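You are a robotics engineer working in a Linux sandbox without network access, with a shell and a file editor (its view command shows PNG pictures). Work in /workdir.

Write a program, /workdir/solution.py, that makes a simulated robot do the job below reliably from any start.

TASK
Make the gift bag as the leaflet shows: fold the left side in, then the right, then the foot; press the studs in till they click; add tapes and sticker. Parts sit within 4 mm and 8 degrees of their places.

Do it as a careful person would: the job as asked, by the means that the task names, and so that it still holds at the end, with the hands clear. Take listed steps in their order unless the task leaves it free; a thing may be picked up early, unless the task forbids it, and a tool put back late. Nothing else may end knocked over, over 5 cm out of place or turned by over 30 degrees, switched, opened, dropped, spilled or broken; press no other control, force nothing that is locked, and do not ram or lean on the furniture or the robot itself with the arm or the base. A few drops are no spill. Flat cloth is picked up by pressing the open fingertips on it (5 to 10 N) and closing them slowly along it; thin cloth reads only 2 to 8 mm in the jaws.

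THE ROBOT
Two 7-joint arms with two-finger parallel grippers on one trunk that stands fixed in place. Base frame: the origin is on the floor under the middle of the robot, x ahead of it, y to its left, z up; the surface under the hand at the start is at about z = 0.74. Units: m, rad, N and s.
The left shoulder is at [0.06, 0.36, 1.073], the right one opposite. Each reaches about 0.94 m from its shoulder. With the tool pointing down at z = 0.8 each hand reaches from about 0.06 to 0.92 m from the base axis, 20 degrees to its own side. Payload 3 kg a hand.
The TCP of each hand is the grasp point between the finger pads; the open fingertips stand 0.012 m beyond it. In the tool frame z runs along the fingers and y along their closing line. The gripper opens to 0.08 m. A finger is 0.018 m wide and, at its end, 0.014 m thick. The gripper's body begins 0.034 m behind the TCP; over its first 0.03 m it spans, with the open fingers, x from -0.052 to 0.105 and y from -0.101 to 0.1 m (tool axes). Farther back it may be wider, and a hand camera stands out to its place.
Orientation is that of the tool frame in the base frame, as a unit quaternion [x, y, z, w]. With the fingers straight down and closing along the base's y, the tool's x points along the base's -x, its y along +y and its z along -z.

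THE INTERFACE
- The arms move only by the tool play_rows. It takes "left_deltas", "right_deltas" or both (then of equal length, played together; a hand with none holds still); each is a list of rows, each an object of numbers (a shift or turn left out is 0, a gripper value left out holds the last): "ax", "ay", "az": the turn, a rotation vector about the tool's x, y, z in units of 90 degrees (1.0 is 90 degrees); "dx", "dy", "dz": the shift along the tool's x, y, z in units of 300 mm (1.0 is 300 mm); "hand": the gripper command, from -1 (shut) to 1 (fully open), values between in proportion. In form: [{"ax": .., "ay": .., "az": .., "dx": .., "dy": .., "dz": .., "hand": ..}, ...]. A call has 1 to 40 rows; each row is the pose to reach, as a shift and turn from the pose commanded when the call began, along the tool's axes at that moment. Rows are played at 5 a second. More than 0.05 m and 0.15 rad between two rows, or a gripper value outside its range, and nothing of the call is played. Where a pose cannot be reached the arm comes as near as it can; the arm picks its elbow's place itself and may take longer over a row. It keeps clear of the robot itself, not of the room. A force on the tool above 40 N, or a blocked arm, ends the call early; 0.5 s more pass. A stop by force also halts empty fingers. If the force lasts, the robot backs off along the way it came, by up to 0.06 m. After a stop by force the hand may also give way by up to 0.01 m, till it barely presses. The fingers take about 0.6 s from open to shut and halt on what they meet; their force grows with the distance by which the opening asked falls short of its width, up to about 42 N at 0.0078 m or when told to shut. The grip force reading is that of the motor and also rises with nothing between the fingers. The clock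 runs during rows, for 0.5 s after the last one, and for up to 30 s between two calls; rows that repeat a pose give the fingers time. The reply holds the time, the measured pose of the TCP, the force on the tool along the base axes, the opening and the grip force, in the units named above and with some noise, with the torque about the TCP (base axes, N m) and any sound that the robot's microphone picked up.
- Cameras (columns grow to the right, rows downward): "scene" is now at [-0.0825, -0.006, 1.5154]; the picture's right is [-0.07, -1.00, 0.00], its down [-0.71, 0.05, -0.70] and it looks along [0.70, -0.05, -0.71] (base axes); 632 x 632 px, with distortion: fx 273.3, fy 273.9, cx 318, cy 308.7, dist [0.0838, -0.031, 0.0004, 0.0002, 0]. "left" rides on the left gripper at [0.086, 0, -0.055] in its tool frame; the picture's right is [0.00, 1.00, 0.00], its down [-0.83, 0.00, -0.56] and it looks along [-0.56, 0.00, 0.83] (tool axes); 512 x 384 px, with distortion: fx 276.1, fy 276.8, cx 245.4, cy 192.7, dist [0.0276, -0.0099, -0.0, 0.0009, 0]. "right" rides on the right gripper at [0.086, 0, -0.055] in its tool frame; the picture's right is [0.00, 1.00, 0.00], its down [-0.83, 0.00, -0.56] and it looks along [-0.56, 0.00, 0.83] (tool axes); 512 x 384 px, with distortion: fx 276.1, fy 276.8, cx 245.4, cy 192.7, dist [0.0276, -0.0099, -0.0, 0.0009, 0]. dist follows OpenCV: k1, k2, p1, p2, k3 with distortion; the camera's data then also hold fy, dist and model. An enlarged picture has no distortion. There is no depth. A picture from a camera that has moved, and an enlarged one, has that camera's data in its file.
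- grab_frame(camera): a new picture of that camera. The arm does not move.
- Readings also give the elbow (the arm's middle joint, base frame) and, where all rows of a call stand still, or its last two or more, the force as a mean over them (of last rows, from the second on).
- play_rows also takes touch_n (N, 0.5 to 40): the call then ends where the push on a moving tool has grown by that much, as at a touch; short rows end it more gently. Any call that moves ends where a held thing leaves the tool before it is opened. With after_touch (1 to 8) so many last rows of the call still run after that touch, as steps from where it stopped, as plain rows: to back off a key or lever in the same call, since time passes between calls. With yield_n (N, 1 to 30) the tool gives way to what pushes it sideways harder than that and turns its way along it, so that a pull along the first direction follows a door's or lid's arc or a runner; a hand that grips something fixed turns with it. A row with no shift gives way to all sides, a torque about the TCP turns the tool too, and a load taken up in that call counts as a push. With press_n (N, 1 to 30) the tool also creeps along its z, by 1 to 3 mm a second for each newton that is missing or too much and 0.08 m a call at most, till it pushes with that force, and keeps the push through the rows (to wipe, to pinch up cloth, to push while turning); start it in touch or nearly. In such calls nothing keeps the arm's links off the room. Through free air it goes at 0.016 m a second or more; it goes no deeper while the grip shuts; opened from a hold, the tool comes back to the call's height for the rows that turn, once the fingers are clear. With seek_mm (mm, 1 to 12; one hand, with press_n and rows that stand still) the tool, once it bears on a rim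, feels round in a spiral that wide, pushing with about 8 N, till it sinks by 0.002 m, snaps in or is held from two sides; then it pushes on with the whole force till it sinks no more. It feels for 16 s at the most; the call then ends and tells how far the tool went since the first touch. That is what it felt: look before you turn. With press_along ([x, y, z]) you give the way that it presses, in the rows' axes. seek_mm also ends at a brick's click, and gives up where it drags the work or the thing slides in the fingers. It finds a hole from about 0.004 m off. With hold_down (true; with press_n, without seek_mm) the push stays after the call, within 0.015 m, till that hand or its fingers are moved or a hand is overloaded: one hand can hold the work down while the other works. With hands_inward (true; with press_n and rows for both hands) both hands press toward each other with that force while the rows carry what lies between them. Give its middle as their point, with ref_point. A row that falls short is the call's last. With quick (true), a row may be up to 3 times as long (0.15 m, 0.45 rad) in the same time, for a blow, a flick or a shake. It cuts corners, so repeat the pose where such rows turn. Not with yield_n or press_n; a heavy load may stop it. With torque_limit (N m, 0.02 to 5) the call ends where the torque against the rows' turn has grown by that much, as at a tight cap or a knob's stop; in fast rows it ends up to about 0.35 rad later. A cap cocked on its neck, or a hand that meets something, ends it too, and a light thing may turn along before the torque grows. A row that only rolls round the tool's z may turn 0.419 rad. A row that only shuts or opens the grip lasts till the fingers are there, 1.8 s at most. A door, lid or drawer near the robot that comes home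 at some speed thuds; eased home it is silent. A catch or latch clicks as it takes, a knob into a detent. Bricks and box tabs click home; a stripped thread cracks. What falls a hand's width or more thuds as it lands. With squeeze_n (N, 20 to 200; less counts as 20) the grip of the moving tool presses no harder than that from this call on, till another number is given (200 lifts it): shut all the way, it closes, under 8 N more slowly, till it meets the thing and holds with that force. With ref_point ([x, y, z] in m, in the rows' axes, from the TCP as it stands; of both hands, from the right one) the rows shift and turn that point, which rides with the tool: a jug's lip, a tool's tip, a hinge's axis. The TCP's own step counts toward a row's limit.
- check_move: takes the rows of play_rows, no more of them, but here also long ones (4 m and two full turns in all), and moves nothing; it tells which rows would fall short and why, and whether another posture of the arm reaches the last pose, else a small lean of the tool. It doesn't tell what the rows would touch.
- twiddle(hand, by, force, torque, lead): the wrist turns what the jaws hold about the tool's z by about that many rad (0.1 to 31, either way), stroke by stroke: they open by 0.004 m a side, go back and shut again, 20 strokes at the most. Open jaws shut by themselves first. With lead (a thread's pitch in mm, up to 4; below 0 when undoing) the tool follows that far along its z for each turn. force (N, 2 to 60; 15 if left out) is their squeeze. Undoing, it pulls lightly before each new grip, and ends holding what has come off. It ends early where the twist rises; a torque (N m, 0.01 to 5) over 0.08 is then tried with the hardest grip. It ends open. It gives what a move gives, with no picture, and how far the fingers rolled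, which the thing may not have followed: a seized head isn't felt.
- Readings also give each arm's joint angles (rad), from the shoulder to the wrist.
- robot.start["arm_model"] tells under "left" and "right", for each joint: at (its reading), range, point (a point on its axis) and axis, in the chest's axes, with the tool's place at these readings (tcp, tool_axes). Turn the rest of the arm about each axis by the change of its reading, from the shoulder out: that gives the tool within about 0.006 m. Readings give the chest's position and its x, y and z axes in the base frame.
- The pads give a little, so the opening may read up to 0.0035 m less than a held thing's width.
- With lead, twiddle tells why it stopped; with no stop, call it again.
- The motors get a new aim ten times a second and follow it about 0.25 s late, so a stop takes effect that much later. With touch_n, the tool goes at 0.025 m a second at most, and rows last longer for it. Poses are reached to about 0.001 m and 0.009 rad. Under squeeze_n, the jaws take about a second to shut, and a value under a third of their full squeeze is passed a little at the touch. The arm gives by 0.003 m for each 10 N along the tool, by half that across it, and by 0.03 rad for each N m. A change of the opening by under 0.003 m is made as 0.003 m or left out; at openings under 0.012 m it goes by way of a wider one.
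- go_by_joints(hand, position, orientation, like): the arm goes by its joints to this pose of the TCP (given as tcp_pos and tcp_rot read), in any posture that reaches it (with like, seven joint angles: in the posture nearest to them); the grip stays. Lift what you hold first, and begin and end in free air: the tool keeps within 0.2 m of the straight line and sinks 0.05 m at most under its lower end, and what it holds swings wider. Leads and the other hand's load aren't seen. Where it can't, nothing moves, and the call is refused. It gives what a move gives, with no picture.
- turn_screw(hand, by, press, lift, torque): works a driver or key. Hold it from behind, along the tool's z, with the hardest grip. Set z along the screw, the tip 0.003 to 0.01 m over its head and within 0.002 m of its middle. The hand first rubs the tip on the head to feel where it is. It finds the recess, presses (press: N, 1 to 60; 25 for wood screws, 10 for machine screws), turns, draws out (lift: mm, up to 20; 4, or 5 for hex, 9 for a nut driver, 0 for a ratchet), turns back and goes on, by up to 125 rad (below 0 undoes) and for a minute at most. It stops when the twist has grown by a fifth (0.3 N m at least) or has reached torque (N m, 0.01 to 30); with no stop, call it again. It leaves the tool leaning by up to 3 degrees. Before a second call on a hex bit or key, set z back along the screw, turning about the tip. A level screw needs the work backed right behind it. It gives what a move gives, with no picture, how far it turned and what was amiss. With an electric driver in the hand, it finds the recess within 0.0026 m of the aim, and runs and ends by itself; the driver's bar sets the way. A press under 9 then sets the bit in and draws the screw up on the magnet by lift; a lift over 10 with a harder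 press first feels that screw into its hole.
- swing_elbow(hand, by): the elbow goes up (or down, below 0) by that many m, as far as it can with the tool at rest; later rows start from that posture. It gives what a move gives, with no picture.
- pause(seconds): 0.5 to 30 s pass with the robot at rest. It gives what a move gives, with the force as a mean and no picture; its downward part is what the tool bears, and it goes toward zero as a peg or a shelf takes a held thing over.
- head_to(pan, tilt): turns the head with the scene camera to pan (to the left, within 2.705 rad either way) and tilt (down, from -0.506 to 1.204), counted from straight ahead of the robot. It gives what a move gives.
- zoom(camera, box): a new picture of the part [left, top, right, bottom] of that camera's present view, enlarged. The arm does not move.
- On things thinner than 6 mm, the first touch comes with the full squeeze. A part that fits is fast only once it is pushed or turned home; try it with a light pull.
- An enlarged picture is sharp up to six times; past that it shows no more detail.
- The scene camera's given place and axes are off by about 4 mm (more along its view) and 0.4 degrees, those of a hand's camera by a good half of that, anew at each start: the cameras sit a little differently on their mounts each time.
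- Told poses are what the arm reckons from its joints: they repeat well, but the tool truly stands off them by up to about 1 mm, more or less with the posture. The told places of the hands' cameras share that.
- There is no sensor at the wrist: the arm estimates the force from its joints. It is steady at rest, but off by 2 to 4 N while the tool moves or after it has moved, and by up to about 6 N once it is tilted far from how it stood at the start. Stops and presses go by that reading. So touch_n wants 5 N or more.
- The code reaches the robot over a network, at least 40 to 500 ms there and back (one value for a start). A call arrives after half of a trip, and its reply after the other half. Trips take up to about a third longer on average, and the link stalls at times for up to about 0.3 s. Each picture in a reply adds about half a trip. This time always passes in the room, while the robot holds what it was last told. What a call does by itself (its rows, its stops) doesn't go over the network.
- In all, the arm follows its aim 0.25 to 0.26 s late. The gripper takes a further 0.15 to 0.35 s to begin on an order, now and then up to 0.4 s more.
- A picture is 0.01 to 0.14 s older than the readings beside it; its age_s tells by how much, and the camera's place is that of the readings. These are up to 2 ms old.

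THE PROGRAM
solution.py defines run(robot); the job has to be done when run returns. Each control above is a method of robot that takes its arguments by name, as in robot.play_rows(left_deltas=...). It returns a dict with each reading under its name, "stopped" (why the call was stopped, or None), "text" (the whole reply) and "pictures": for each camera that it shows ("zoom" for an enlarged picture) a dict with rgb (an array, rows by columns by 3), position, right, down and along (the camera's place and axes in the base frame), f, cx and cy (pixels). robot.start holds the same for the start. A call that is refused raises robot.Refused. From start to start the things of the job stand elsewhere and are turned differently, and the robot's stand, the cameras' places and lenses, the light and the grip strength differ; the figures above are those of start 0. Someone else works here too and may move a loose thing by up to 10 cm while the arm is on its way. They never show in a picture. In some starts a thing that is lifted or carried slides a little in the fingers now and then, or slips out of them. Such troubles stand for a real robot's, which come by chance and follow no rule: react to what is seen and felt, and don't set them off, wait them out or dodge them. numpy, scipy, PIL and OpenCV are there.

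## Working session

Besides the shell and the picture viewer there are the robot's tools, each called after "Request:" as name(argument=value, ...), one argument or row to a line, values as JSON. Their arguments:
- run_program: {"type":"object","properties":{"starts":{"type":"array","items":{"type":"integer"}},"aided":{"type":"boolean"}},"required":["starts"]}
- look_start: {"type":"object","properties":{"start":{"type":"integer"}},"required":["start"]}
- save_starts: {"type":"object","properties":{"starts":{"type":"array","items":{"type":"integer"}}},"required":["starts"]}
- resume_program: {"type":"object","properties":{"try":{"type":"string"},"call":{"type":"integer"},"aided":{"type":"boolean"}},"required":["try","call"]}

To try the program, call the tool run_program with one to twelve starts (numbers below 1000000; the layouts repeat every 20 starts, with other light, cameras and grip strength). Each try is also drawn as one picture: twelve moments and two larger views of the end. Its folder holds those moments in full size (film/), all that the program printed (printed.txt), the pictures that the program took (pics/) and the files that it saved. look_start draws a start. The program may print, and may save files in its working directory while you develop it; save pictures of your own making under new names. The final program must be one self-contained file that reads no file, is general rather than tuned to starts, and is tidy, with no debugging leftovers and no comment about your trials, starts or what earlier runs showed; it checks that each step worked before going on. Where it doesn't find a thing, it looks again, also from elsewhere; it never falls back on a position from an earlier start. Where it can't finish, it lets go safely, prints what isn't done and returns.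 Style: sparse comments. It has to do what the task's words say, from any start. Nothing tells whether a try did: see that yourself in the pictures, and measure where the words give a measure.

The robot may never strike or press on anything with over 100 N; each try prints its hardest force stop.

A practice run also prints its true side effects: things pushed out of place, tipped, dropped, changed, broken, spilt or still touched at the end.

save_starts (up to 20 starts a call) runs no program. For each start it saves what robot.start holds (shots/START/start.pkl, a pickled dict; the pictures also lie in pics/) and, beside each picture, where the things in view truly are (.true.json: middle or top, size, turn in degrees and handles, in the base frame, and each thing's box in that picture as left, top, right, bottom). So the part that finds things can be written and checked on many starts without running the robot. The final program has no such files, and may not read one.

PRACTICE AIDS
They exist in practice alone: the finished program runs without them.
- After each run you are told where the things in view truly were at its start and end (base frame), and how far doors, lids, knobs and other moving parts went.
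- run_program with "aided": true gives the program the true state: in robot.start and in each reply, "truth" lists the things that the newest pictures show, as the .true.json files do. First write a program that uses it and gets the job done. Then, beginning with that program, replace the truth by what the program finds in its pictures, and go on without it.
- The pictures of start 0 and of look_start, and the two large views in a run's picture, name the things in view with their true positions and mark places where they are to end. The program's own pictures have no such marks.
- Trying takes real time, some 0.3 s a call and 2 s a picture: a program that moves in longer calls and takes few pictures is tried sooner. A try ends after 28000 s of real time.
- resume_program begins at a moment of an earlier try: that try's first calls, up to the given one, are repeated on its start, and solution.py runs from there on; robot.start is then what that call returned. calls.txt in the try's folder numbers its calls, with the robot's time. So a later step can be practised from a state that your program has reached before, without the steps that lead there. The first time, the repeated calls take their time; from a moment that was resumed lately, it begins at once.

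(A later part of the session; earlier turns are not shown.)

View /tmp/a.png

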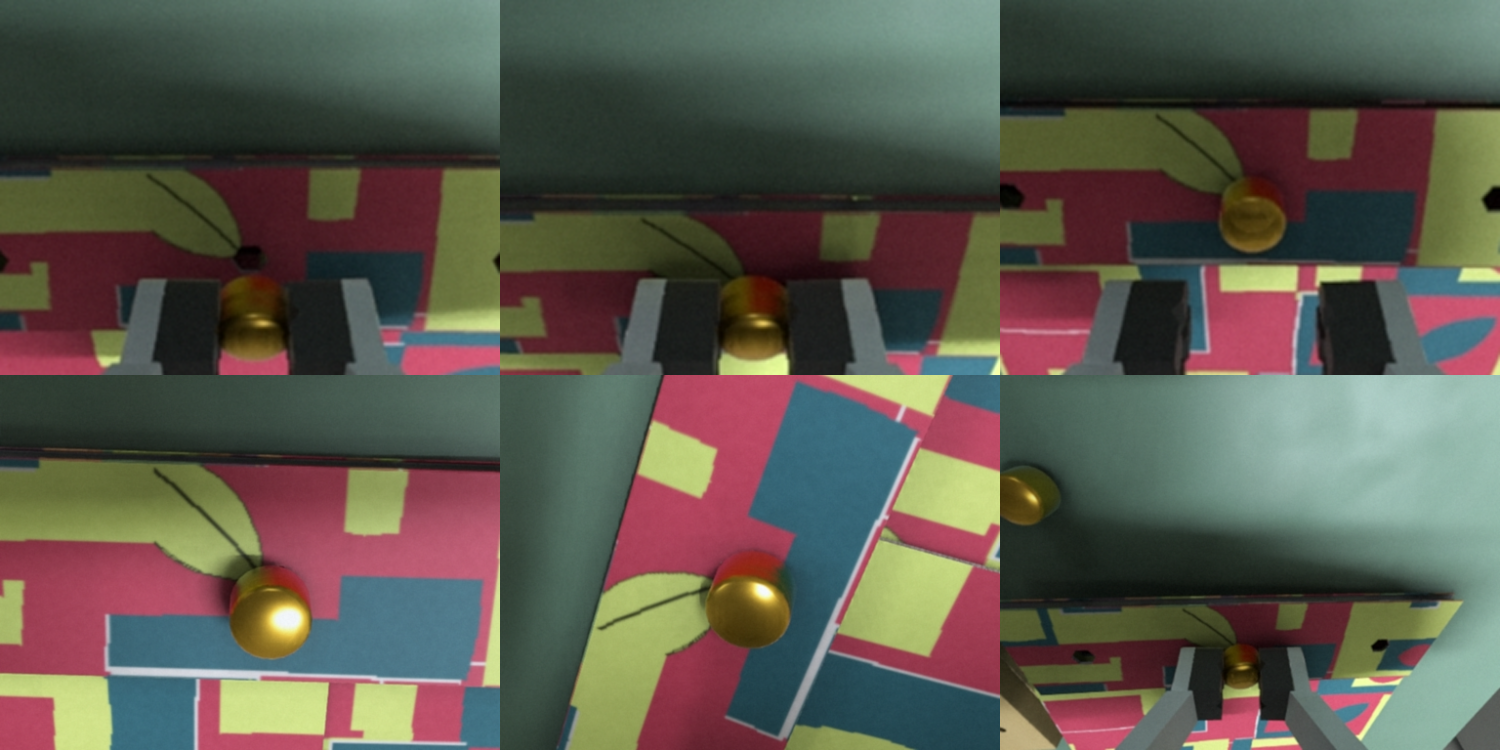

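```bash
cd /workdir && wc -l src/*.py && cat src/10_math.py src/20_view.py src/30_sheet.py
```

```text
  151 src/10_math.py
  185 src/20_view.py
  195 src/30_sheet.py
  143 src/35_parts.py
  207 src/40_arm.py
  216 src/50_table.py
  176 src/55_loose.py
  102 src/60_fold.py
   83 src/70_studs.py
  229 src/80_tapes.py
 1687 total
"""Gift bag: fold the three flaps, press in the studs, add the tapes and the sticker."""
from contextlib import suppress
from functools import cached_property
from itertools import product

import cv2
import numpy as np
from scipy.spatial.transform import Rotation

X, Y, Z = np.eye(3)
NO_POINTS = np.zeros((0, 3))
rad, deg = np.radians, np.degrees

TABLE_Z = 0.74
WORK_AREA = np.array(list(product((0.22, 0.98), (-0.56, 0.52), [TABLE_Z])))

# The bag's frame: u to the right, v from the foot to the mouth.
HALF_U, HALF_V = 0.08, 0.11
SIDE, FOOT, FOOT_TAPER = 0.092, 0.04, 0.006
LEFT_FLAP, RIGHT_FLAP, FOOT_FLAP = range(3)
FLAP_NAMES = ("left side", "right side", "foot")
HINGE_RISE = (0.0003, 0.001, 0.002)
OPEN_ANGLES = rad([20.0, 20.0, 32.0])
STUD_PLACES = ((0.0, -0.09), (-0.055, -0.09), (0.055, -0.09))
# Name, colour, length, width and place along v.
LABELS = (("first tape", "white", 0.06, 0.019, -0.035), ("second tape", "white", 0.06, 0.019, 0.08),
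          ("sticker", "purple", 0.052, 0.03, 0.023))


class Trouble(Exception):
    """A step can't go on as planned."""


def unit(v):
    return np.asarray(v, float) / (np.linalg.norm(v) + 1e-12)


def turn(vector):
    return Rotation.from_rotvec(vector).as_matrix()


def heading(angle):
    return np.array([np.cos(angle), np.sin(angle), 0.0])


def azimuth(v):
    return np.arctan2(v[1], v[0])


def apart(a, b):
    """The level distance between two points."""
    return np.hypot(*(a - b)[:2])


def wrap(angle, centre=0.0):
    return centre + (angle - centre + np.pi) % (2 * np.pi) - np.pi


def ramp(x, low, high):
    return np.clip((x - low) / (high - low), 0.0, 1.0)


def nth(items, k):
    return items[min(k, len(items) - 1)]


def disc(size):
    return cv2.getStructuringElement(cv2.MORPH_ELLIPSE, (size, size))


def blobs(mask, least=1):
    """The pixels (column, row) of each connected patch, largest first."""
    count, labels, stats, _ = cv2.connectedComponentsWithStats(mask.astype(np.uint8))
    order = sorted(range(1, count), key=lambda k: -stats[k, 4])
    return [np.argwhere(labels == k)[:, ::-1].astype(float) for k in order if stats[k, 4] >= least]


def depth_in(polygon, points):
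    """How far each point lies inside a convex polygon."""
    polygon = np.asarray(polygon)[:, :2]
    edges = np.roll(polygon, -1, axis=0) - polygon
    normals = np.c_[-edges[:, 1], edges[:, 0]] / (np.linalg.norm(edges, axis=1, keepdims=True) + 1e-12)
    if np.sum(normals * (polygon.mean(0) - polygon)) < 0:
        normals = -normals
    return (np.asarray(points)[..., :2] @ normals.T - np.sum(normals * polygon, axis=1)).min(-1)


def crossing(eyes, points, guess):
    """Where the lines from the eyes through the points meet; near the guess where they leave it open."""
    across = [np.eye(3) - np.outer(ray, ray) for ray in map(unit, np.subtract(points, eyes))] + [0.01 * np.eye(3)]
    return np.linalg.solve(sum(across), sum(a @ point for a, point in zip(across, [*points, guess])))


def square(centre, half):
    return centre + half * np.vstack([X, Y, -X, -Y])


def solve(misses, x, width, rounds=5):
    """Robust least squares. Misses and unknowns come in units of their spread; misses beyond `width` count little."""
    for _ in range(rounds):
        miss = misses(x)
        slopes = np.array([misses(x + 1e-3 * step) - miss for step in np.eye(len(x))]) / 1e-3
        weighted = slopes / (1 + (miss / width) ** 2) ** 1.5
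        x = x - np.linalg.solve(weighted @ slopes.T + np.eye(len(x)), weighted @ miss + x)
    return x


class Pose:
    """A place with three axes (columns). Adding a vector shifts it."""

    def __init__(self, at, axes):
        self.at, self.axes = np.array(at, float), np.array(axes, float)

    def __add__(self, shift):
        return Pose(self.at + shift, self.axes)

    def world(self, points):
        return self.at + np.asarray(points) @ self.axes.T

    def local(self, points):
        return (points - self.at) @ self.axes

    def turn_to(self, other):
        return Rotation.from_matrix(self.axes.T @ other.axes).as_rotvec()


class Box:
    """A box between two corners in the axes of a pose."""

    def __init__(self, pose, low, high):
        self.pose, self.low, self.high = pose, np.minimum(low, high), np.maximum(low, high)

    def points(self, spacing=1.0):
        counts = np.ceil((self.high - self.low) / spacing).astype(int) + 1
        lattice = np.array(list(product(*map(np.linspace, self.low, self.high, counts))))
        return self.pose.world(lattice[np.any(np.isclose(lattice, self.low) | np.isclose(lattice, self.high), axis=1)])

    def gap(self, cloud):
        """The distance to the nearest point of a cloud; below zero where that lies inside."""
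        beyond = np.abs(self.pose.local(cloud) - (self.high + self.low) / 2) - (self.high - self.low) / 2
        return (np.linalg.norm(np.maximum(beyond, 0), axis=1) + np.minimum(beyond.max(1), 0)).min(initial=1.0)

    def blocks(self, eye, points, margin=0.0):
        """Which points it hides from an eye."""
        start, rays = self.pose.local(eye), (points - eye) @ self.pose.axes + 1e-12
        ends = np.sort([(self.low - margin - start) / rays, (self.high + margin - start) / rays], axis=0)
        return np.maximum(ends[0].max(-1), 0.0) < np.minimum(ends[1].min(-1), 1.0)


def clearance(boxes, cloud):
    return min(box.gap(cloud) for box in boxes)


# ---------------------------------------------------------------- pictures

def chroma(rgb):
    """Greenness and warmth; neither changes in a shadow."""
    r, g, b = np.moveaxis(np.log(rgb + 5.0), -1, 0)
    return np.stack([g - (r + b) / 2, (r - b) / 2], -1)


class View:
    """A picture with its camera. Colours are told relative to the table's, as likenesses from 0 to 1."""

    def __init__(self, picture, camera, mount, tint=None):
        self.camera = camera
        self.rgb = np.asarray(picture["rgb"], np.float32)
        self.told = Pose(picture["position"], np.c_[picture["right"], picture["down"], picture["along"]])
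        self.focal = np.array([picture["f"], picture.get("fy", picture["f"])])
        self.centre = np.array([picture["cx"], picture["cy"]]) - 0.5
        self.dist = np.asarray(picture.get("dist", np.zeros(5)), float)
        self.set_mount(mount)
        smooth = cv2.GaussianBlur(self.rgb, (0, 0), 0.7)
        colour, value = chroma(smooth), smooth.max(-1)
        self.tint, level = self._table_colour(colour[::3, ::3], value[::3, ::3], tint)
        self.green, self.warm = np.moveaxis(colour - self.tint, -1, 0).astype(np.float32)
        self.light = (value / level).astype(np.float32)
        self.hidden = np.zeros(value.shape, bool)

    @staticmethod
    def _table_colour(colour, value, tint):
        colour, value = colour[value > 40], value[value > 40]
        if tint is None:
            greenish = colour[(colour[:, 0] > 0.13) & (colour[:, 0] < 0.32) & (np.abs(colour[:, 1]) < 0.3)]
            tint = np.median(greenish, axis=0) if len(greenish) else np.array([0.2, 0.0])
        for _ in range(3):
            near = np.linalg.norm(colour - tint, axis=1) < 0.05
            if near.sum() <= 0.03 * len(near):
                return tint, 0.6 * np.percentile(value, 80) if len(value) else 100.0
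            tint = np.median(colour[near], axis=0)
        return tint, np.median(value[near])

    @cached_property
    def foreign(self):
        return ramp(np.hypot(np.minimum(self.green, 0.6 * self.green), 1.2 * self.warm), 0.06, 0.13)

    @cached_property
    def paper(self):
        return self.foreign * ramp(self.light, 0.3, 0.5)

    @cached_property
    def vivid(self):
        vivid = self.paper * ramp(np.hypot(self.green + 0.16, self.warm - 0.03), 0.15, 0.25)
        return cv2.morphologyEx(vivid, cv2.MORPH_CLOSE, disc(3))

    @cached_property
    def white(self):
        return np.maximum(self.foreign - self.vivid, 0) * ramp(self.light, 0.6, 0.9)

    @cached_property
    def purple(self):
        return ramp(-self.green, 0.25, 0.4) * ramp(0.1 * -self.green - self.warm, 0.0, 0.08)

    @cached_property
    def strip(self):
        """White, purple or a blend of the two, in any light."""
        blend = ramp(-self.green, 0.16, 0.8)
        off = np.hypot(self.green + 0.16 + 0.64 * blend, self.warm - 0.04 + 0.28 * blend)
        return cv2.morphologyEx(1 - ramp(off, 0.13, 0.21), cv2.MORPH_OPEN, disc(5))

    @cached_property
    def wood(self):
        return ramp(self.warm, 0.12, 0.2) * ramp(0.2 - np.abs(self.green + 0.04), 0.0, 0.06)

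    @cached_property
    def gold(self):
        return ramp(self.warm + 0.3 * self.green, 0.4, 0.56) * ramp(self.light, 0.15, 0.3)

    def set_mount(self, mount):
        self.eye = Pose(self.told.world(mount[:3]), self.told.axes @ turn(mount[3:]))

    def project(self, points):
        q = self.eye.local(points)
        x, y = np.clip(np.moveaxis(q[..., :2] / np.maximum(q[..., 2:], 1e-3), -1, 0), -1.7, 1.7)
        k1, k2, p1, p2, k3 = self.dist
        r2 = np.minimum(x * x + y * y, 2.9)
        gain = 1 + r2 * (k1 + r2 * (k2 + r2 * k3))
        return self.centre + self.focal * np.stack([x * gain + 2 * p1 * x * y + p2 * (r2 + 2 * x * x),
                                                    y * gain + 2 * p2 * x * y + p1 * (r2 + 2 * y * y)], -1)

    def rays(self, pixels):
        flat = ((np.reshape(pixels, (-1, 1, 2)) - self.centre) / self.focal).astype(np.float64)
        flat = cv2.undistortPoints(flat, np.eye(3), self.dist)[:, 0]
        return np.c_[flat, np.ones(len(flat))] @ self.eye.axes.T

    def meet(self, rays, z):
        """Where rays from the camera meet a level."""
        return self.eye.at + rays * ((z - self.eye.at[2]) / np.minimum(rays[:, 2:], -1e-3))

    def scale(self, point):
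        """Pixels to the metre at a point."""
        return self.focal[0] / max(self.eye.local(point)[2], 1e-3)

    def shows(self, pixels, margin=3):
        size = np.array(self.hidden.shape[::-1]) - 1
        columns, rows = np.clip(np.round(pixels), 0, size).astype(int).T
        return np.all((pixels >= margin) & (pixels <= size - margin), axis=-1) & ~self.hidden[rows, columns]

    @staticmethod
    def sample(image, pixels):
        pixels = pixels.astype(np.float32)
        return cv2.remap(image.astype(np.float32), pixels[..., 0], pixels[..., 1], cv2.INTER_LINEAR)

    def cover(self, solids, grow=0):
        """The pixels that convex solids, each given by points, cover."""
        mask = np.zeros(self.hidden.shape, np.uint8)
        for points in solids:
            points = points[self.eye.local(points)[:, 2] > 0.02]
            if len(points) > 2:
                cv2.fillConvexPoly(mask, cv2.convexHull(np.round(self.project(points) * 8).astype(np.int32)), 1, shift=3)
        return cv2.dilate(mask, disc(2 * grow + 1)) > 0

    def normals(self, points, ahead, middles):
        """The pixels of points on outlines, and the normals there that lead away from the middles."""
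        pixels = self.project(points)
        normals = (self.project(ahead) - pixels)[:, ::-1] * (1, -1)
        normals /= np.linalg.norm(normals, axis=1, keepdims=True) + 1e-9
        return pixels, normals * np.where(np.sum(normals * (pixels - self.project(middles)), axis=1) < 0, -1, 1)[:, None]

    def edges(self, likeness, pixels, normals, reach):
        """Seeks along each outward normal for where `likeness` ends. Gives the spots and which were found."""
        steps = np.arange(-2 * int(reach) - 8, 2 * int(reach) + 9) / 2
        lines = pixels[:, None] + normals[:, None] * steps[:, None]
        sideways = normals[:, None, ::-1] * (1, -1)
        like = sum(self.sample(likeness, lines + k * sideways) for k in (-1, 0, 1)) / 3
        rgb = sum(self.sample(self.rgb, lines + k * sideways) ** 2.2 for k in (-1, 0, 1)) / 3e3
        n = len(steps) - 16
        contrast = sum(like[:, k:k + n] - like[:, 16 - k:16 - k + n] for k in range(7)) / 7
        best = np.argmax(contrast - 0.15 * np.abs(steps[8:-8]) / reach, axis=1)
        rows = np.arange(len(pixels))
        window = rgb[rows[:, None], best[:, None] + np.arange(17)]
        step = window[:, 13:].mean(1) - window[:, :4].mean(1)
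        slope = np.maximum(np.einsum("nkc,nc->nk", np.diff(window[:, 2:15], axis=1), step), 0) ** 2 + 1e-6
        offset = steps[best + 8] + slope @ (np.arange(12) - 5.5) / slope.sum(1) / 2
        found = pixels + normals * offset[:, None]
        return found, (contrast[rows, best] > 0.55) & (np.abs(offset) < reach)

    def edge_miss(self, likeness, points, out):
        """How far beyond some points, in a level direction, the edge of `likeness` runs."""
        miss = 0.0
        for _ in range(2):
            moved = points + out * miss
            pixels, normals = self.normals(moved, moved + 0.001 * np.cross(Z, out), moved - 0.005 * out)
            found, good = self.edges(likeness, pixels, normals, 0.008 * self.scale(moved[0]))
            if good.sum() > 4:
                miss += np.median((self.meet(self.rays(found), moved[0, 2]) - moved)[good] @ out)
        return miss

    def match(self, likeness, solids, centre, yaws, span, cell):
        """Slides the silhouette of some solids over the level of `centre`. Gives (score, place, yaw), best first."""
        shadows = [[(self.meet(centre + points @ turn(Z * yaw).T - self.eye.at, centre[2]) - centre)[:, :2] / cell
                    for points in solids] for yaw in yaws]
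        half, slide = int(max(np.abs(part).max() for shadow in shadows for part in shadow)) + 6, int(span / cell)
        steps = np.arange(-half - slide, half + slide + 1) * cell
        pixels = self.project(centre + X * steps[None, :, None] + Y * steps[:, None, None])
        like, fits = self.sample(likeness * ~self.hidden, pixels), self.sample((2 * likeness - 1) * ~self.hidden, pixels)
        found = []
        for yaw, shadow in zip(yaws, shadows):
            inner = np.zeros((2 * half + 1,) * 2, np.uint8)
            for part in shadow:
                cv2.fillConvexPoly(inner, cv2.convexHull(np.round((part + half) * 8).astype(np.int32)), 1, shift=3)
            outer, rim = cv2.dilate(inner, disc(9)) - inner, inner - cv2.erode(inner, disc(9))
            scores = (cv2.matchTemplate(fits, np.float32(inner / inner.sum() + rim / rim.sum()) / 2, cv2.TM_CCORR)
                      - cv2.matchTemplate(like, np.float32(outer / outer.sum()), cv2.TM_CCORR))
            _, score, _, spot = cv2.minMaxLoc(scores)
            found.append((score, centre + np.r_[np.array(spot) - slide, 0] * cell, yaw))
        return sorted(found, key=lambda item: -item[0])

    def find(self, likeness, solids, centre, yaw, span, swing, cell):
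        """Matches coarsely, then finely. Gives the score and the pose."""
        for coarse in (3, 1):
            step = np.clip(1.5 * coarse * cell / np.abs(np.vstack(solids)[:, :2]).max(), 0.01, 0.15)
            yaws = yaw + step * np.arange(-round(swing / step), round(swing / step) + 1)
            score, centre, yaw = self.match(likeness, solids, centre, yaws, span, coarse * cell)[0]
            span, swing = 16 * cell, 2 * step
        return score, Pose(centre, turn(Z * yaw))


# ---------------------------------------------------------------- the sheet

class Sheet:
    """The panel's middle (top face), its yaw and the three flaps' angles."""

    PANEL = np.array([(-HALF_U, -HALF_V), (HALF_U, -HALF_V), (HALF_U, HALF_V), (-HALF_U, HALF_V)])
    WING = np.array([(0, 0.0023 - HALF_V), (SIDE, 0.0023 - HALF_V), (SIDE, HALF_V), (0, HALF_V)])
    TAPERED = np.array([(0, -HALF_U), (FOOT, FOOT_TAPER - HALF_U), (FOOT, HALF_U - FOOT_TAPER), (0, HALF_U)])
    OUTLINES = (WING * (1, -1), WING, TAPERED, PANEL)

    def __init__(self, state):
        self.state = np.array(state, float)
        self.centre, self.yaw, self.angles = self.state[:3], self.state[3], self.state[4:]
        self.u, self.v = heading(self.yaw), heading(self.yaw + np.pi / 2)

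    def at(self, u, v, height=0.0):
        return self.centre + self.u * u + self.v * v + Z * height

    def local(self, points):
        return (points - self.centre) @ np.c_[self.u, self.v, Z]

    def moved(self, centre, yaw):
        return Sheet(np.r_[centre, yaw, self.angles])

    def bent(self, flap, angle):
        state = self.state.copy()
        state[4 + flap] = angle
        return Sheet(state)

    def hinge(self, flap):
        """The middle of a flap's fold line and the level direction in which the open flap points."""
        out = (-self.u, self.u, -self.v)[flap]
        return self.centre + out * (HALF_V if flap == FOOT_FLAP else HALF_U) + Z * HINGE_RISE[flap], out

    def frames(self):
        """Origin and axes of the left, right and foot flap and of the panel; the last axis leaves the inner face."""
        frames = []
        for flap, angle in enumerate(self.angles):
            origin, out = self.hinge(flap)
            normal = Z * np.cos(angle) - out * np.sin(angle)
            frames.append([origin - HINGE_RISE[flap] * normal, out * np.cos(angle) + Z * np.sin(angle),
                           (-out[1], out[0], 0.0), normal])
        return np.array(frames + [[self.centre, self.u, self.v, Z]])

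    def points(self, faces, spots):
        frames = self.frames()[faces]
        return frames[..., 0, :] + frames[..., 1, :] * spots[..., :1] + frames[..., 2, :] * spots[..., 1:]

    def faces(self):
        return [self.points(k, outline) for k, outline in enumerate(self.OUTLINES)]

    def boxes(self):
        return [Box(Pose(frame[0], frame[1:].T), np.r_[outline.min(0), 0], np.r_[outline.max(0), 0])
                for frame, outline in zip(self.frames(), self.OUTLINES)]

    def agreement(self, view):
        """The area (m2) in which the view shows the pale inside or the vivid print as this state would."""
        faces, frames = self.faces(), self.frames()
        gain = np.zeros(view.hidden.shape, np.float32)
        for k in (3, 0, 1, 2):
            inner = (view.eye.at - frames[k, 0]) @ frames[k, 3] > 0
            mask = view.cover([faces[k]]) & ~view.hidden
            gain[mask] = 2 * view.paper[mask] - view.vivid[mask] - 1 if inner else 2 * view.vivid[mask] - 1
        return gain.sum() / view.scale(self.centre) ** 2

    def outline(self, view, reach):
        """Finds the silhouette in a view: faces, spots on them, normals and pixels, and how many were sought."""
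        faces, spots, ahead = [], [], []
        for k, corners in enumerate(self.OUTLINES):
            for a, b in zip(corners, np.roll(corners, -1, axis=0)):
                for s in np.arange(0.004, np.linalg.norm(b - a) - 0.003, 0.004):
                    faces.append(k)
                    spots.append(a + unit(b - a) * s)
                    ahead.append(a + unit(b - a) * (s + 0.001))
        faces, spots, corners = np.array(faces), np.array(spots), np.array(self.faces())
        pixels, normals = view.normals(self.points(faces, spots), self.points(faces, np.array(ahead)), corners.mean(1)[faces])
        scale = view.scale(self.centre)
        keep = view.shows(pixels, 6) & view.shows(pixels + 3 * normals, 3)
        for polygon, gap in product(view.project(corners), (0.3, 2.0, 2.0 + 0.003 * scale)):
            keep &= depth_in(polygon, pixels + normals * gap) < 0
        faces, spots, pixels, normals = faces[keep], spots[keep], pixels[keep], normals[keep]
        if not keep.any():
            return faces, spots, normals, pixels, 0
        found, good = view.edges(view.paper, pixels, normals, max(reach * scale, 2.5))
        good &= view.shows(found, 5)
        return faces[good], spots[good], normals[good], found[good], len(good)


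def outline_misses(view, sheet, marks, shift=0.0):
    faces, spots, normals, found, _ = marks
    return np.sum((view.project(sheet.points(faces, spots) + shift) - found) * normals, axis=1) / view.scale(sheet.centre)


def fit_sheet(views, sheet, reaches=(0.012, 0.005, 0.0025)):
    """Fits the sheet's silhouette to the views. Gives the sheet and the share of its outline that was seen."""
    prior, scaled = sheet.state, np.zeros(7)
    slack = np.r_[0.01, 0.01, 0.0001, 0.1, 0.06, 0.06, 0.08]

    def misses(scaled):
        return np.concatenate([outline_misses(view, Sheet(prior + scaled * slack), mark) for view, mark in zip(views, marks)])

    for reach in reaches:
        marks = [Sheet(prior + scaled * slack).outline(view, reach) for view in views]
        if sum(len(mark[0]) for mark in marks) < 15:
            return sheet, 0.0
        scaled = solve(lambda x: misses(x) / 0.0015, scaled, reach / 0.006)
    state = prior + scaled * slack
    state[4:] = np.clip(state[4:], 0.0, np.pi)
    return Sheet(state), np.sum(np.abs(misses(scaled)) < 0.0013) / sum(mark[4] for mark in marks)


def read_angle(views, sheet, flap):
    """The sheet with that flap at the angle which the views agree with best."""
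    trials = [sheet.bent(flap, angle) for angle in rad(np.r_[10:130:10, 130:181:4])]
    return max(trials, key=lambda trial: sum(trial.agreement(view) for view in views))


def foot_angle(views, sheet):
    """The angle at which two views show the same print on the foot's outer face, or None."""
    spots = np.array(list(product(np.linspace(0.012, FOOT - 0.003, 14), np.linspace(-0.07, 0.07, 80))))

    def likeness(angle):
        points = sheet.bent(FOOT_FLAP, angle).points(FOOT_FLAP, spots)
        prints = [view.sample(np.dstack([view.green, view.warm]), view.project(points)[None])[0] for view in views]
        return unit((prints[0] - prints[0].mean(0)).ravel()) @ unit((prints[1] - prints[1].mean(0)).ravel())

    angle = max(rad(np.arange(80, 181, 2)), key=likeness)
    return angle if likeness(angle) > 0.6 else None


def find_sheet(view, guesses, span, swing):
    """Looks for the sheet round some guesses. Gives it with the share of its outline that was seen."""
    found = []
    for guess in guesses:
        solids = guess.moved(np.zeros(3), 0.0).faces()
        matches = view.match(view.paper, solids, guess.centre, guess.yaw + np.arange(-swing, swing + 0.01, 0.08), span, 0.005)
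        _, centre, yaw = matches[0]
        _, centre, yaw = view.match(view.paper, solids, centre, yaw + np.linspace(-0.09, 0.09, 7), 0.03, 0.003)[0]
        found.append(fit_sheet([view], guess.moved(centre, yaw)))
    return max(found, key=lambda item: item[0].agreement(view) + 0.01 * item[1])


# ---------------------------------------------------------------- the cameras' seats

CAMERA = Pose((0.086, 0, -0.055), np.c_[(0, 1, 0), (-0.8265, 0, -0.5629), (-0.5629, 0, 0.8265)])
HAND_SLACK = (0.002, 0.002, 0.003, 0.004, 0.004, 0.004)
HEAD_SLACK = (0.004, 0.004, 0.012, 0.007, 0.007, 0.007)
# Edges of a wide open finger's pad that its camera sees, in the tool's axes.
PAD_EDGES = np.array([[(8.32, 41.53, 9.13), (8.7, 49.73, 8.97)], [(8.7, 49.73, 8.97), (8.99, 49.63, -7.98)],
                      [(8.03, 47.64, -7.51), (-8.09, 48.13, -7.05)], [(-8.09, 48.13, -7.05), (-8.33, 41.06, -6.68)]]) / 1000


def pad_marks(view, reach):
    """Points on the finger pads' outlines, with their normals and the pixels where they were found."""
    edges = view.told.world(CAMERA.local(np.stack([PAD_EDGES, PAD_EDGES * (1, -1, 1)])))
    starts, ends = edges[:, :, :1], edges[:, :, 1:]
    points = (starts + (ends - starts) * np.linspace(0.22, 0.78, 5)[:, None]).reshape(-1, 3)
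    middles = np.repeat(edges.mean((1, 2)), 20, axis=0)
    pixels, normals = view.normals(points, np.repeat(ends.reshape(-1, 3), 5, axis=0), middles)
    level = np.median(view.sample(view.light, view.project(0.7 * middles + 0.3 * points)[None]))
    found, good = view.edges(1 - ramp(view.light / max(level, 0.02), 1.3, 1.7), pixels, normals, reach)
    return points[good], normals[good], found[good]


def fit_mounts(views, sheet):
    """Finds how each camera sits, from the sheet's outline and the open fingers. Gives mounts, sheet and shares."""
    cameras = sorted({view.camera for view in views})
    slack = np.concatenate([(0.01, 0.01, 0.003, 0.1, 0.06, 0.06, 0.08)] + [np.full(3 * len(views), 0.0005)]
                           + [HEAD_SLACK if name == "scene" else HAND_SLACK for name in cameras])

    def apply(scaled):
        x = scaled * slack
        mounts = dict(zip(cameras, x[7 + 3 * len(views):].reshape(-1, 6)))
        for view in views:
            view.set_mount(mounts[view.camera])
        return mounts, Sheet(sheet.state + x[:7]), x[7:7 + 3 * len(views)].reshape(-1, 3)

    def misses(scaled):
        _, trial, shifts = apply(scaled)
        return np.concatenate(
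            [outline_misses(view, trial, mark, shift) / 0.0009 for view, mark, shift in zip(views, marks, shifts)]
            + [np.sum((view.project(points) - found) * normals, axis=1) / 0.7 for view, (points, normals, found) in pads])

    scaled = np.zeros(len(slack))
    for reach, pad_reach, width in ((0.016, 0, 6.0), (0.007, 0, 2.0), (0.004, 9, 4.0), (0.003, 3, 1.0)):
        _, fitted, _ = apply(scaled)
        marks = [fitted.outline(view, reach) for view in views]
        pads = [(view, pad_marks(view, pad_reach)) for view in views if pad_reach and view.camera != "scene"]
        scaled = solve(misses, scaled, width, 3)
    mounts, fitted, shifts = apply(scaled)
    shares = [np.sum(np.abs(outline_misses(view, fitted, mark, shift)) < 0.0013) / max(mark[4], 1)
              for view, mark, shift in zip(views, marks, shifts)]
    return mounts, fitted, shares
```

```bash
cd /workdir && cat src/35_parts.py src/40_arm.py
```

```text
# ---------------------------------------------------------------- the other things on the table

RACK_TOP = 0.045
RESTING_TILTS = rad([0, 33, -33, 92, -92, 180])
# Colour, and the box in the thing's own axes: tilt, low corner and high corner.
FIXTURES = {"leaflet": ("foreign", rad(-30), (-0.21, 0, 0), (0.21, 0, 0.305)),
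            "stud holder": ("wood", 0.0, (-0.018, -0.07, 0), (0.018, 0.07, 0.016)),
            "tape holder": ("foreign", 0.0, (-0.025, -0.095, 0), (0.025, 0.095, RACK_TOP))}


def find_fixture(view, name, table_z, last=None):
    """The thing's box, or None. It is sought near its last place if it has one."""
    colour, tilt, low, high = FIXTURES[name]
    solid = Box(Pose(np.zeros(3), turn(X * tilt)), low, high).points()
    centre, span = (WORK_AREA.mean(0), 0.6) if last is None else (last.pose.at, 0.14)
    centre, yaw, swing = np.r_[centre[:2], table_z], -np.pi / 2, np.pi / 2
    for _ in range(2):
        score, pose = view.find(getattr(view, colour), [solid], centre, yaw, span, swing, 0.002)
        centre, yaw, span, swing = pose.at, wrap(azimuth(pose.axes[:, 0]), -np.pi / 2), 0.05, 0.3
    return Box(Pose(centre, pose.axes @ turn(X * tilt)), low, high) if score > 0.08 else None


def find_table(view, table_z):
    """The outline of the table's top, as far as it is in view."""
    bare = ((view.foreign < 0.4) & (view.light > 0.45) & ~view.hidden).astype(np.uint8)
    patches = blobs(cv2.morphologyEx(bare, cv2.MORPH_OPEN, disc(9)), 1500)
    if not patches:
        raise Trouble("the table isn't in view")
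    hull = cv2.convexHull(np.vstack([patch for patch in patches if len(patch) > 0.2 * len(patches[0])]).astype(np.float32))
    outline = view.meet(view.rays(cv2.approxPolyDP(hull, 2.0, True)[:, 0]), table_z)
    # The near edge's face has the top's colour.
    return outline + X * 0.012 * (outline[:, :1] < outline[:, 0].min() + 0.08)


def label_corners(label):
    _, _, length, width, _ = label
    return np.array(list(product((-length / 2, length / 2), (-width / 2, width / 2), [0.0])))


def find_label(view, label, centre, yaw, span, cell):
    """Looks for a tape or the sticker lying level. Gives the score and its pose."""
    return view.find(getattr(view, label[1]), [label_corners(label)], centre, yaw, span, 0.25, cell)


class Stud:
    """The middle of a stud's head, and its axis from the pin to the top."""

    PROFILE = np.array([(0.9, -9.0), (1.6, -8.0), (6.8, -5.0), (7.0, -4.5), (7.0, 2.5), (6.5, 3.7), (5.2, 4.5), (0, 5.0)]) / 1000

    def __init__(self, centre, axis=Z):
        self.centre, self.axis = np.array(centre, float), unit(axis)
        self.tilt = np.arccos(np.clip(self.axis[2], -1, 1))

    def extent(self, directions):
        """How far it reaches from the head's middle in each direction."""
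        along = (directions @ self.axis)[..., None]
        return (self.PROFILE[:, 0] * np.sqrt(np.maximum(1 - along ** 2, 0)) + self.PROFILE[:, 1] * along).max(-1)

    def points(self):
        return self.centre + 0.007 * np.array([heading(a) + Z * h for a in np.arange(8) * np.pi / 4 for h in (-0.7, 0.7)])


def stud_share(view, place, patch):
    return len(patch) / (np.pi * (0.007 * view.scale(place)) ** 2)


def gold_patches(view, level, least):
    """Patches of gold that cover at least that share of a stud, each with its place on a level."""
    found = []
    for patch in blobs(cv2.morphologyEx((view.gold > 0.5).astype(np.uint8) * ~view.hidden, cv2.MORPH_CLOSE, disc(3)), 6):
        place = view.meet(view.rays(patch.mean(0)), level)[0]
        if least < stud_share(view, place, patch) < 4:
            found.append((place, patch))
    return found


def stud_outline(view, near, screens):
    """The normals of planes through the camera that graze a stud, save where one of the boxes screens it."""
    patches = [item for item in gold_patches(view, near[2], 0.3) if apart(item[0], near) < 0.02]
    if not patches:
        return NO_POINTS
    place, patch = min(patches, key=lambda item: apart(item[0], near))
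    ways = np.array([heading(a)[:2] for a in np.arange(48) * np.pi / 24])
    steps = np.linspace(-0.001, 0.003, 41) * view.scale(place)
    lines = patch[np.argmax(patch @ ways.T, axis=0)][:, None] + ways[:, None] * steps[:, None]
    # Its wall mirrors the table, so the edge lies where the last of the yellow fades.
    yellow = view.sample(view.warm + 0.6 * view.green, lines)
    yellow = yellow - yellow[:, -6:].mean(1, keepdims=True) > 0.17
    rim = lines[np.arange(len(ways)), len(steps) - 1 - np.argmax(yellow[:, ::-1], axis=1)]
    rays = view.rays(rim)
    good = yellow.any(1) & view.shows(lines[:, -1])
    for box in screens:
        good &= ~box.blocks(view.eye.at, view.eye.at + rays * (view.eye.local(place)[2] - 0.006), 0.0015)
    planes = np.cross(view.rays(rim + ways[:, ::-1] * (-1, 1)), rays)[good]
    return planes / np.linalg.norm(planes, axis=1, keepdims=True)


def streak(view, point):
    """The depth of the darkest thin upright line near a point."""
    scale = view.scale(point)
    grey = cv2.GaussianBlur(np.log(view.rgb[..., 0] + view.rgb[..., 1] + 30), (0, 0), 0.0003 * scale)
    spots = np.array([spot for spot in product(np.linspace(-0.003, 0.003, 31), repeat=2) if np.hypot(*spot) < 0.003])
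    left, middle, right = (view.sample(grey, view.project(point) + (spots + (side, 0)) * scale) for side in (-0.0008, 0, 0.0008))
    return np.max(left + right - 2 * middle)


def fit_stud(views, near, screens):
    """Fits a stud to its silhouettes in close views from different sides. Gives it, or None."""
    outlines = [stud_outline(view, near, screens) for view in views]
    counts = [len(outline) for outline in outlines]
    if sorted(counts)[-2] < 24:
        return None
    normals = np.vstack(outlines)
    eyes = np.repeat([view.eye.at for view in views], counts, axis=0)
    sights = np.repeat([view.eye.axes[:, :2] for view in views], counts, axis=0)

    def stud(x, axes):
        return Stud(near + 0.02 * x[:3], axes @ (x[3], x[4], 0.5))

    def misses(x, axes):
        # The last numbers let each silhouette slide a little in its picture.
        trial, slides = stud(x, axes), 0.0005 * np.repeat(x[5:].reshape(-1, 2), counts, axis=0)
        centres = trial.centre + np.einsum("nij,nj->ni", sights, slides)
        overlap = np.sum(normals * (centres - eyes), axis=1) + trial.extent(normals)
        return overlap / np.where(overlap > 0, 0.0005, 0.00025)

    fits = []
    for tilt, way in [(0, 0), (np.pi, 0)] + list(product(rad([35, 90, 135]), np.arange(6) * np.pi / 3)):
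        axes, x = turn(heading(way) * tilt), np.zeros(5 + 2 * len(views))
        for width in (100.0, 1.5):
            x = solve(lambda x: misses(x, axes), x, width, 4)
        unlikely = 0.15 * ramp(np.abs(RESTING_TILTS - stud(x, axes).tilt).min(), rad(10), rad(20))
        fits.append(((np.sum(np.minimum(misses(x, axes) ** 2, 4)) + x[5:] @ x[5:]) / len(normals) + unlikely, stud(x, axes)))
    misfit, best = min(fits, key=lambda fit: fit[0])
    if abs(best.axis[2]) > 0.7:
        # On end, the outline is nearly the same both ways up; only a pin shows dark edges on the top.
        top = best.centre + 0.005 * np.sign(best.axis[2]) * best.axis
        inverted = np.mean([streak(view, top) for view, count in zip(views, counts) if count >= 24]) > 0.35
        fits = [fit for fit in fits if fit[1].axis[2] * (-1 if inverted else 1) > 0.7]
        misfit, best = min(fits, key=lambda fit: fit[0], default=(9.0, None))
    return best if misfit < 1.2 else None


# ---------------------------------------------------------------- the robot

TIP = 0.012
WIDE = 0.08
REST_JOINTS = (0.1, -0.59, -0.38, 2.52, -0.22, 1.18, -0.13)


def pointing(yaw=0.0, pitch=0.0, roll=0.0):
    """Tool axes with the fingers down. At no yaw the camera is on the robot's side; pitch raises it."""
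    return turn(Z * yaw) @ np.diag([-1.0, 1.0, -1.0]) @ turn(Y * pitch) @ turn(X * roll)


def placing(point, axes, target):
    """The pose that brings a point of the tool to a target."""
    return Pose(target - axes @ np.asarray(point, float), axes)


def hand_boxes(pose, width):
    """The fingers (the first four boxes), the body, the camera and the wrist."""
    fingers = [((-half, side * width / 2, near), (half, side * (width / 2 + thick), far)) for side in (-1, 1)
               for half, thick, near, far in ((0.009, 0.014, -0.012, TIP), (0.011, 0.027, -0.034, -0.012))]
    body = [((-0.033, -0.102, -0.11), (0.033, 0.102, -0.034)), ((-0.052, -0.102, -0.11), (0.0, 0.102, -0.044)),
            ((0.0, -0.035, -0.11), (0.106, 0.035, -0.034)), ((-0.06, -0.06, -0.26), (0.06, 0.06, -0.11))]
    return [Box(pose, low, high) for low, high in fingers + body]


def surface(boxes, spacing=0.012):
    return np.vstack([box.points(spacing) for box in boxes])


def between(start, way, step):
    """Poses along straight legs, at most `step` apart."""
    poses = []
    for a, b in zip([start] + way, way):
        twist = a.turn_to(b)
        count = int(max(np.linalg.norm(b.at - a.at) / step, np.linalg.norm(twist) / min(0.14, 20 * step)) + 0.999) or 1
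        poses += [Pose(a.at + (b.at - a.at) * k / count, a.axes @ turn(twist * k / count)) for k in range(1, count + 1)]
    return poses


class Arm:
    def __init__(self, rig, side, sign):
        self.rig, self.side, self.sign = rig, side, sign
        self.shoulder = np.array([0.06, 0.36 * sign, 1.073])
        self.rest = Pose((0.42, 0.48 * sign, 1.1), pointing())
        self.aim = self.pose

    def read(self, name):
        return self.rig.readings[f"{self.side}_{name}"]

    @property
    def pose(self):
        return Pose(self.read("tcp_pos"), Rotation.from_quat(self.read("tcp_rot")).as_matrix())

    @property
    def width(self):
        return self.read("width")

    @property
    def load(self):
        return self.read("contact_force")[2]

    def links(self):
        """Points round the upper arm and round the forearm."""
        ball = 0.085 * np.array([unit(corner) for corner in product((-1, 0, 1), repeat=3)])
        joints = self.shoulder, np.array(self.read("elbow")), self.pose.world(-0.207 * Z)
        return [np.vstack([a + ball, b + ball]) for a, b in zip(joints, joints[1:])]

    def settle(self):
        """Brings the elbow of a resting arm back over its shoulder, out of the head's view."""
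        if np.abs(np.subtract(self.read("joint angles"), REST_JOINTS)).max() > 0.45:
            self.rig.call("go_by_joints", hand=self.side, position=self.rest.at.tolist(),
                          orientation=Rotation.from_matrix(self.rest.axes).as_quat().tolist(), like=list(REST_JOINTS))
            self.aim = self.pose

    def yaw(self, pose):
        """The hand's turn about the vertical, within the range that its wrist has."""
        _, _, z, w = Rotation.from_matrix(pose.axes @ pointing().T).as_quat()
        return wrap(2 * np.arctan2(z, w), -1.22 * self.sign)

    def span(self, pose):
        x, y, z = pose.local(self.shoulder)
        return np.hypot(np.hypot(x, y) - 0.088, z + 0.207)

    def slack(self, pose):
        """How far the wrist is from the limits of its reach; from the near one, also with the hand lifted."""
        return min(0.715 - self.span(pose), self.span(pose) - 0.185, self.span(pose + Z * 0.1) - 0.185)

    def can_turn(self, pose):
        return -3.45 < self.sign * (self.yaw(pose) - azimuth(pose.world(-0.207 * Z) - self.shoulder)) < 1.9

    def row(self, pose, width):
        numbers = np.r_[self.aim.local(pose.at) / 0.3, self.aim.turn_to(pose) / (np.pi / 2)]
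        row = dict(zip(("dx", "dy", "dz", "ax", "ay", "az"), numbers.tolist()))
        return row if width is None else {**row, "hand": float(2 * width / WIDE - 1)}

    def move(self, *way, step=0.045, width=None, **options):
        self.rig.play({self: list(way)}, step, {self: width}, **options)

    def grip(self, width):
        self.move(self.aim, width=width)

    def lift(self, back=Z, distance=0.05):
        self.move(self.aim + back * 0.3 * distance, self.aim + back * distance, step=0.012)

    def press(self, touch, force):
        """Comes down to a pose in which the tool just touches, and bears on it with about that force."""
        self.move(self.aim + Z * (touch.at[2] + 0.005 - self.aim.at[2]), step=0.012)
        idle, depth = self.load, 0.0
        self.move(touch + Z * 0.001, step=0.002)
        while self.load - idle < force - 2.0:
            if depth > 0.018:
                raise Trouble("the hand finds nothing to press on")
            depth += max(0.00014 * (force - max(self.load - idle, 0.0)), 0.0008)
            self.move(touch + Z * -depth, step=0.002)

    def route(self, goal, cloud, low, margin):
        """A way to a pose that keeps a margin from the obstacles, and at least at height `low`."""
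        start, yaws = self.aim, (self.yaw(self.aim), self.yaw(goal))
        if apart(start.at, goal.at) < 0.02 and np.linalg.norm(start.turn_to(goal)) < 0.2:
            return [goal]

        def room(poses):
            return min(clearance(hand_boxes(pose, self.width), cloud) for pose in poses)

        wanted = min(margin, room([start, goal]) - 0.002)
        for top in low + margin * np.array([0, 1, 2, 3, 4, 6, 8, 11]):
            way = [pose + Z * max(top - pose.at[2], 0.0) for pose in (start, goal)]
            if abs(yaws[1] - yaws[0]) > 2.0:
                middle = Pose((way[0].at + way[1].at) / 2, pointing(np.mean(yaws)))
                way.insert(1, middle)
            if room(between(way[0], way[1:], margin)) >= wanted:
                break
        return way + [goal]


class Rig:
    """The robot's calls, with the latest readings and how the cameras sit."""

    def __init__(self, robot):
        self.robot, self.readings, self.clicks = robot, robot.start, 0
        self.arms = self.left, self.right = Arm(self, "left", 1), Arm(self, "right", -1)
        self.mounts = {camera: np.zeros(6) for camera in ("left", "right", "scene")}
        self.tints, self.gaze = {}, None
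        self.lenses = {camera: View(robot.start["pictures"][camera], camera, np.zeros(6)) for camera in self.mounts}

    def call(self, name, **arguments):
        try:
            reply = getattr(self.robot, name)(**arguments)
        except self.robot.Refused as refusal:
            raise Trouble(f"{name} was refused: {refusal}") from None
        if "left_tcp_pos" in reply:
            self.readings = reply
        self.clicks += any(line.startswith("heard") and ("snap" in line or "click" in line) for line in reply["text"].splitlines())
        return reply

    def play(self, ways, step, widths, **options):
        """Moves hands along their ways. A hand's width is one for all rows, or one for each."""
        tracks = {arm: between(arm.aim, way, step) for arm, way in ways.items()}
        length = max(map(len, tracks.values()))
        for first in range(0, length, 40):
            numbers = range(first, min(first + 40, length))
            rows = {f"{arm.side}_deltas": [arm.row(nth(track, k), nth(np.atleast_1d(widths.get(arm)), k)) for k in numbers]
                    for arm, track in tracks.items()}
            stopped = self.call("play_rows", **rows, **options)["stopped"]
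            for arm, track in tracks.items():
                arm.aim = arm.pose if stopped else nth(track, numbers[-1])
            if stopped:
                raise Trouble(f"the move stopped ({stopped})")

    def travel(self, goals, cloud, low, widths, margin=0.025):
        """Takes hands through free air and checks that they got there."""
        for limit in (0.0015, 0.004, 0.004, 0.004):
            self.play({arm: arm.route(goal, cloud, low, margin) for arm, goal in goals.items()}, 1.8 * margin, widths)
            goals = {arm: goal for arm, goal in goals.items()
                     if np.linalg.norm(arm.pose.at - goal.at) + 0.08 * np.linalg.norm(arm.pose.turn_to(goal)) > limit + 0.001}
            if not goals:
                return
            for arm in goals:
                arm.aim = arm.pose
        raise Trouble("a hand doesn't get to its place")

    def turn_head(self, gaze):
        if gaze != self.gaze:
            self.call("head_to", pan=gaze[0], tilt=gaze[1])
            self.gaze, self.lenses["scene"] = gaze, self.picture("scene")

    def picture(self, camera, around=None):
        """A new view, enlarged round some points if they are given. What the arms cover is hidden in it."""
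        if around is None:
            picture = self.call("grab_frame", camera=camera)["pictures"][camera]
        else:
            lens = self.lenses[camera]
            if camera != "scene":
                around = lens.told.world(CAMERA.local(getattr(self, camera).pose.local(around)))
            pixels, size = lens.project(around), np.array(lens.hidden.shape[::-1])
            half = size * np.clip(np.max(np.ptp(pixels, axis=0) / size), 0.17, 0.99) / 2
            middle = np.clip((pixels.min(0) + pixels.max(0)) / 2, half, size - half)
            picture = self.call("zoom", camera=camera, box=np.r_[middle - half, middle + half].astype(int).tolist())["pictures"]["zoom"]
        view = View(picture, camera, self.mounts[camera], self.tints.get(camera))
        self.tints.setdefault(camera, view.tint)
        boxes = [box for arm in self.arms for box in hand_boxes(arm.pose, arm.width)[:4 if arm.side == camera else None]]
        links = [link for arm in self.arms if arm.side != camera for link in arm.links()]
        view.hidden = view.cover([box.points(0.04) for box in boxes] + links, 4)
        return view
```

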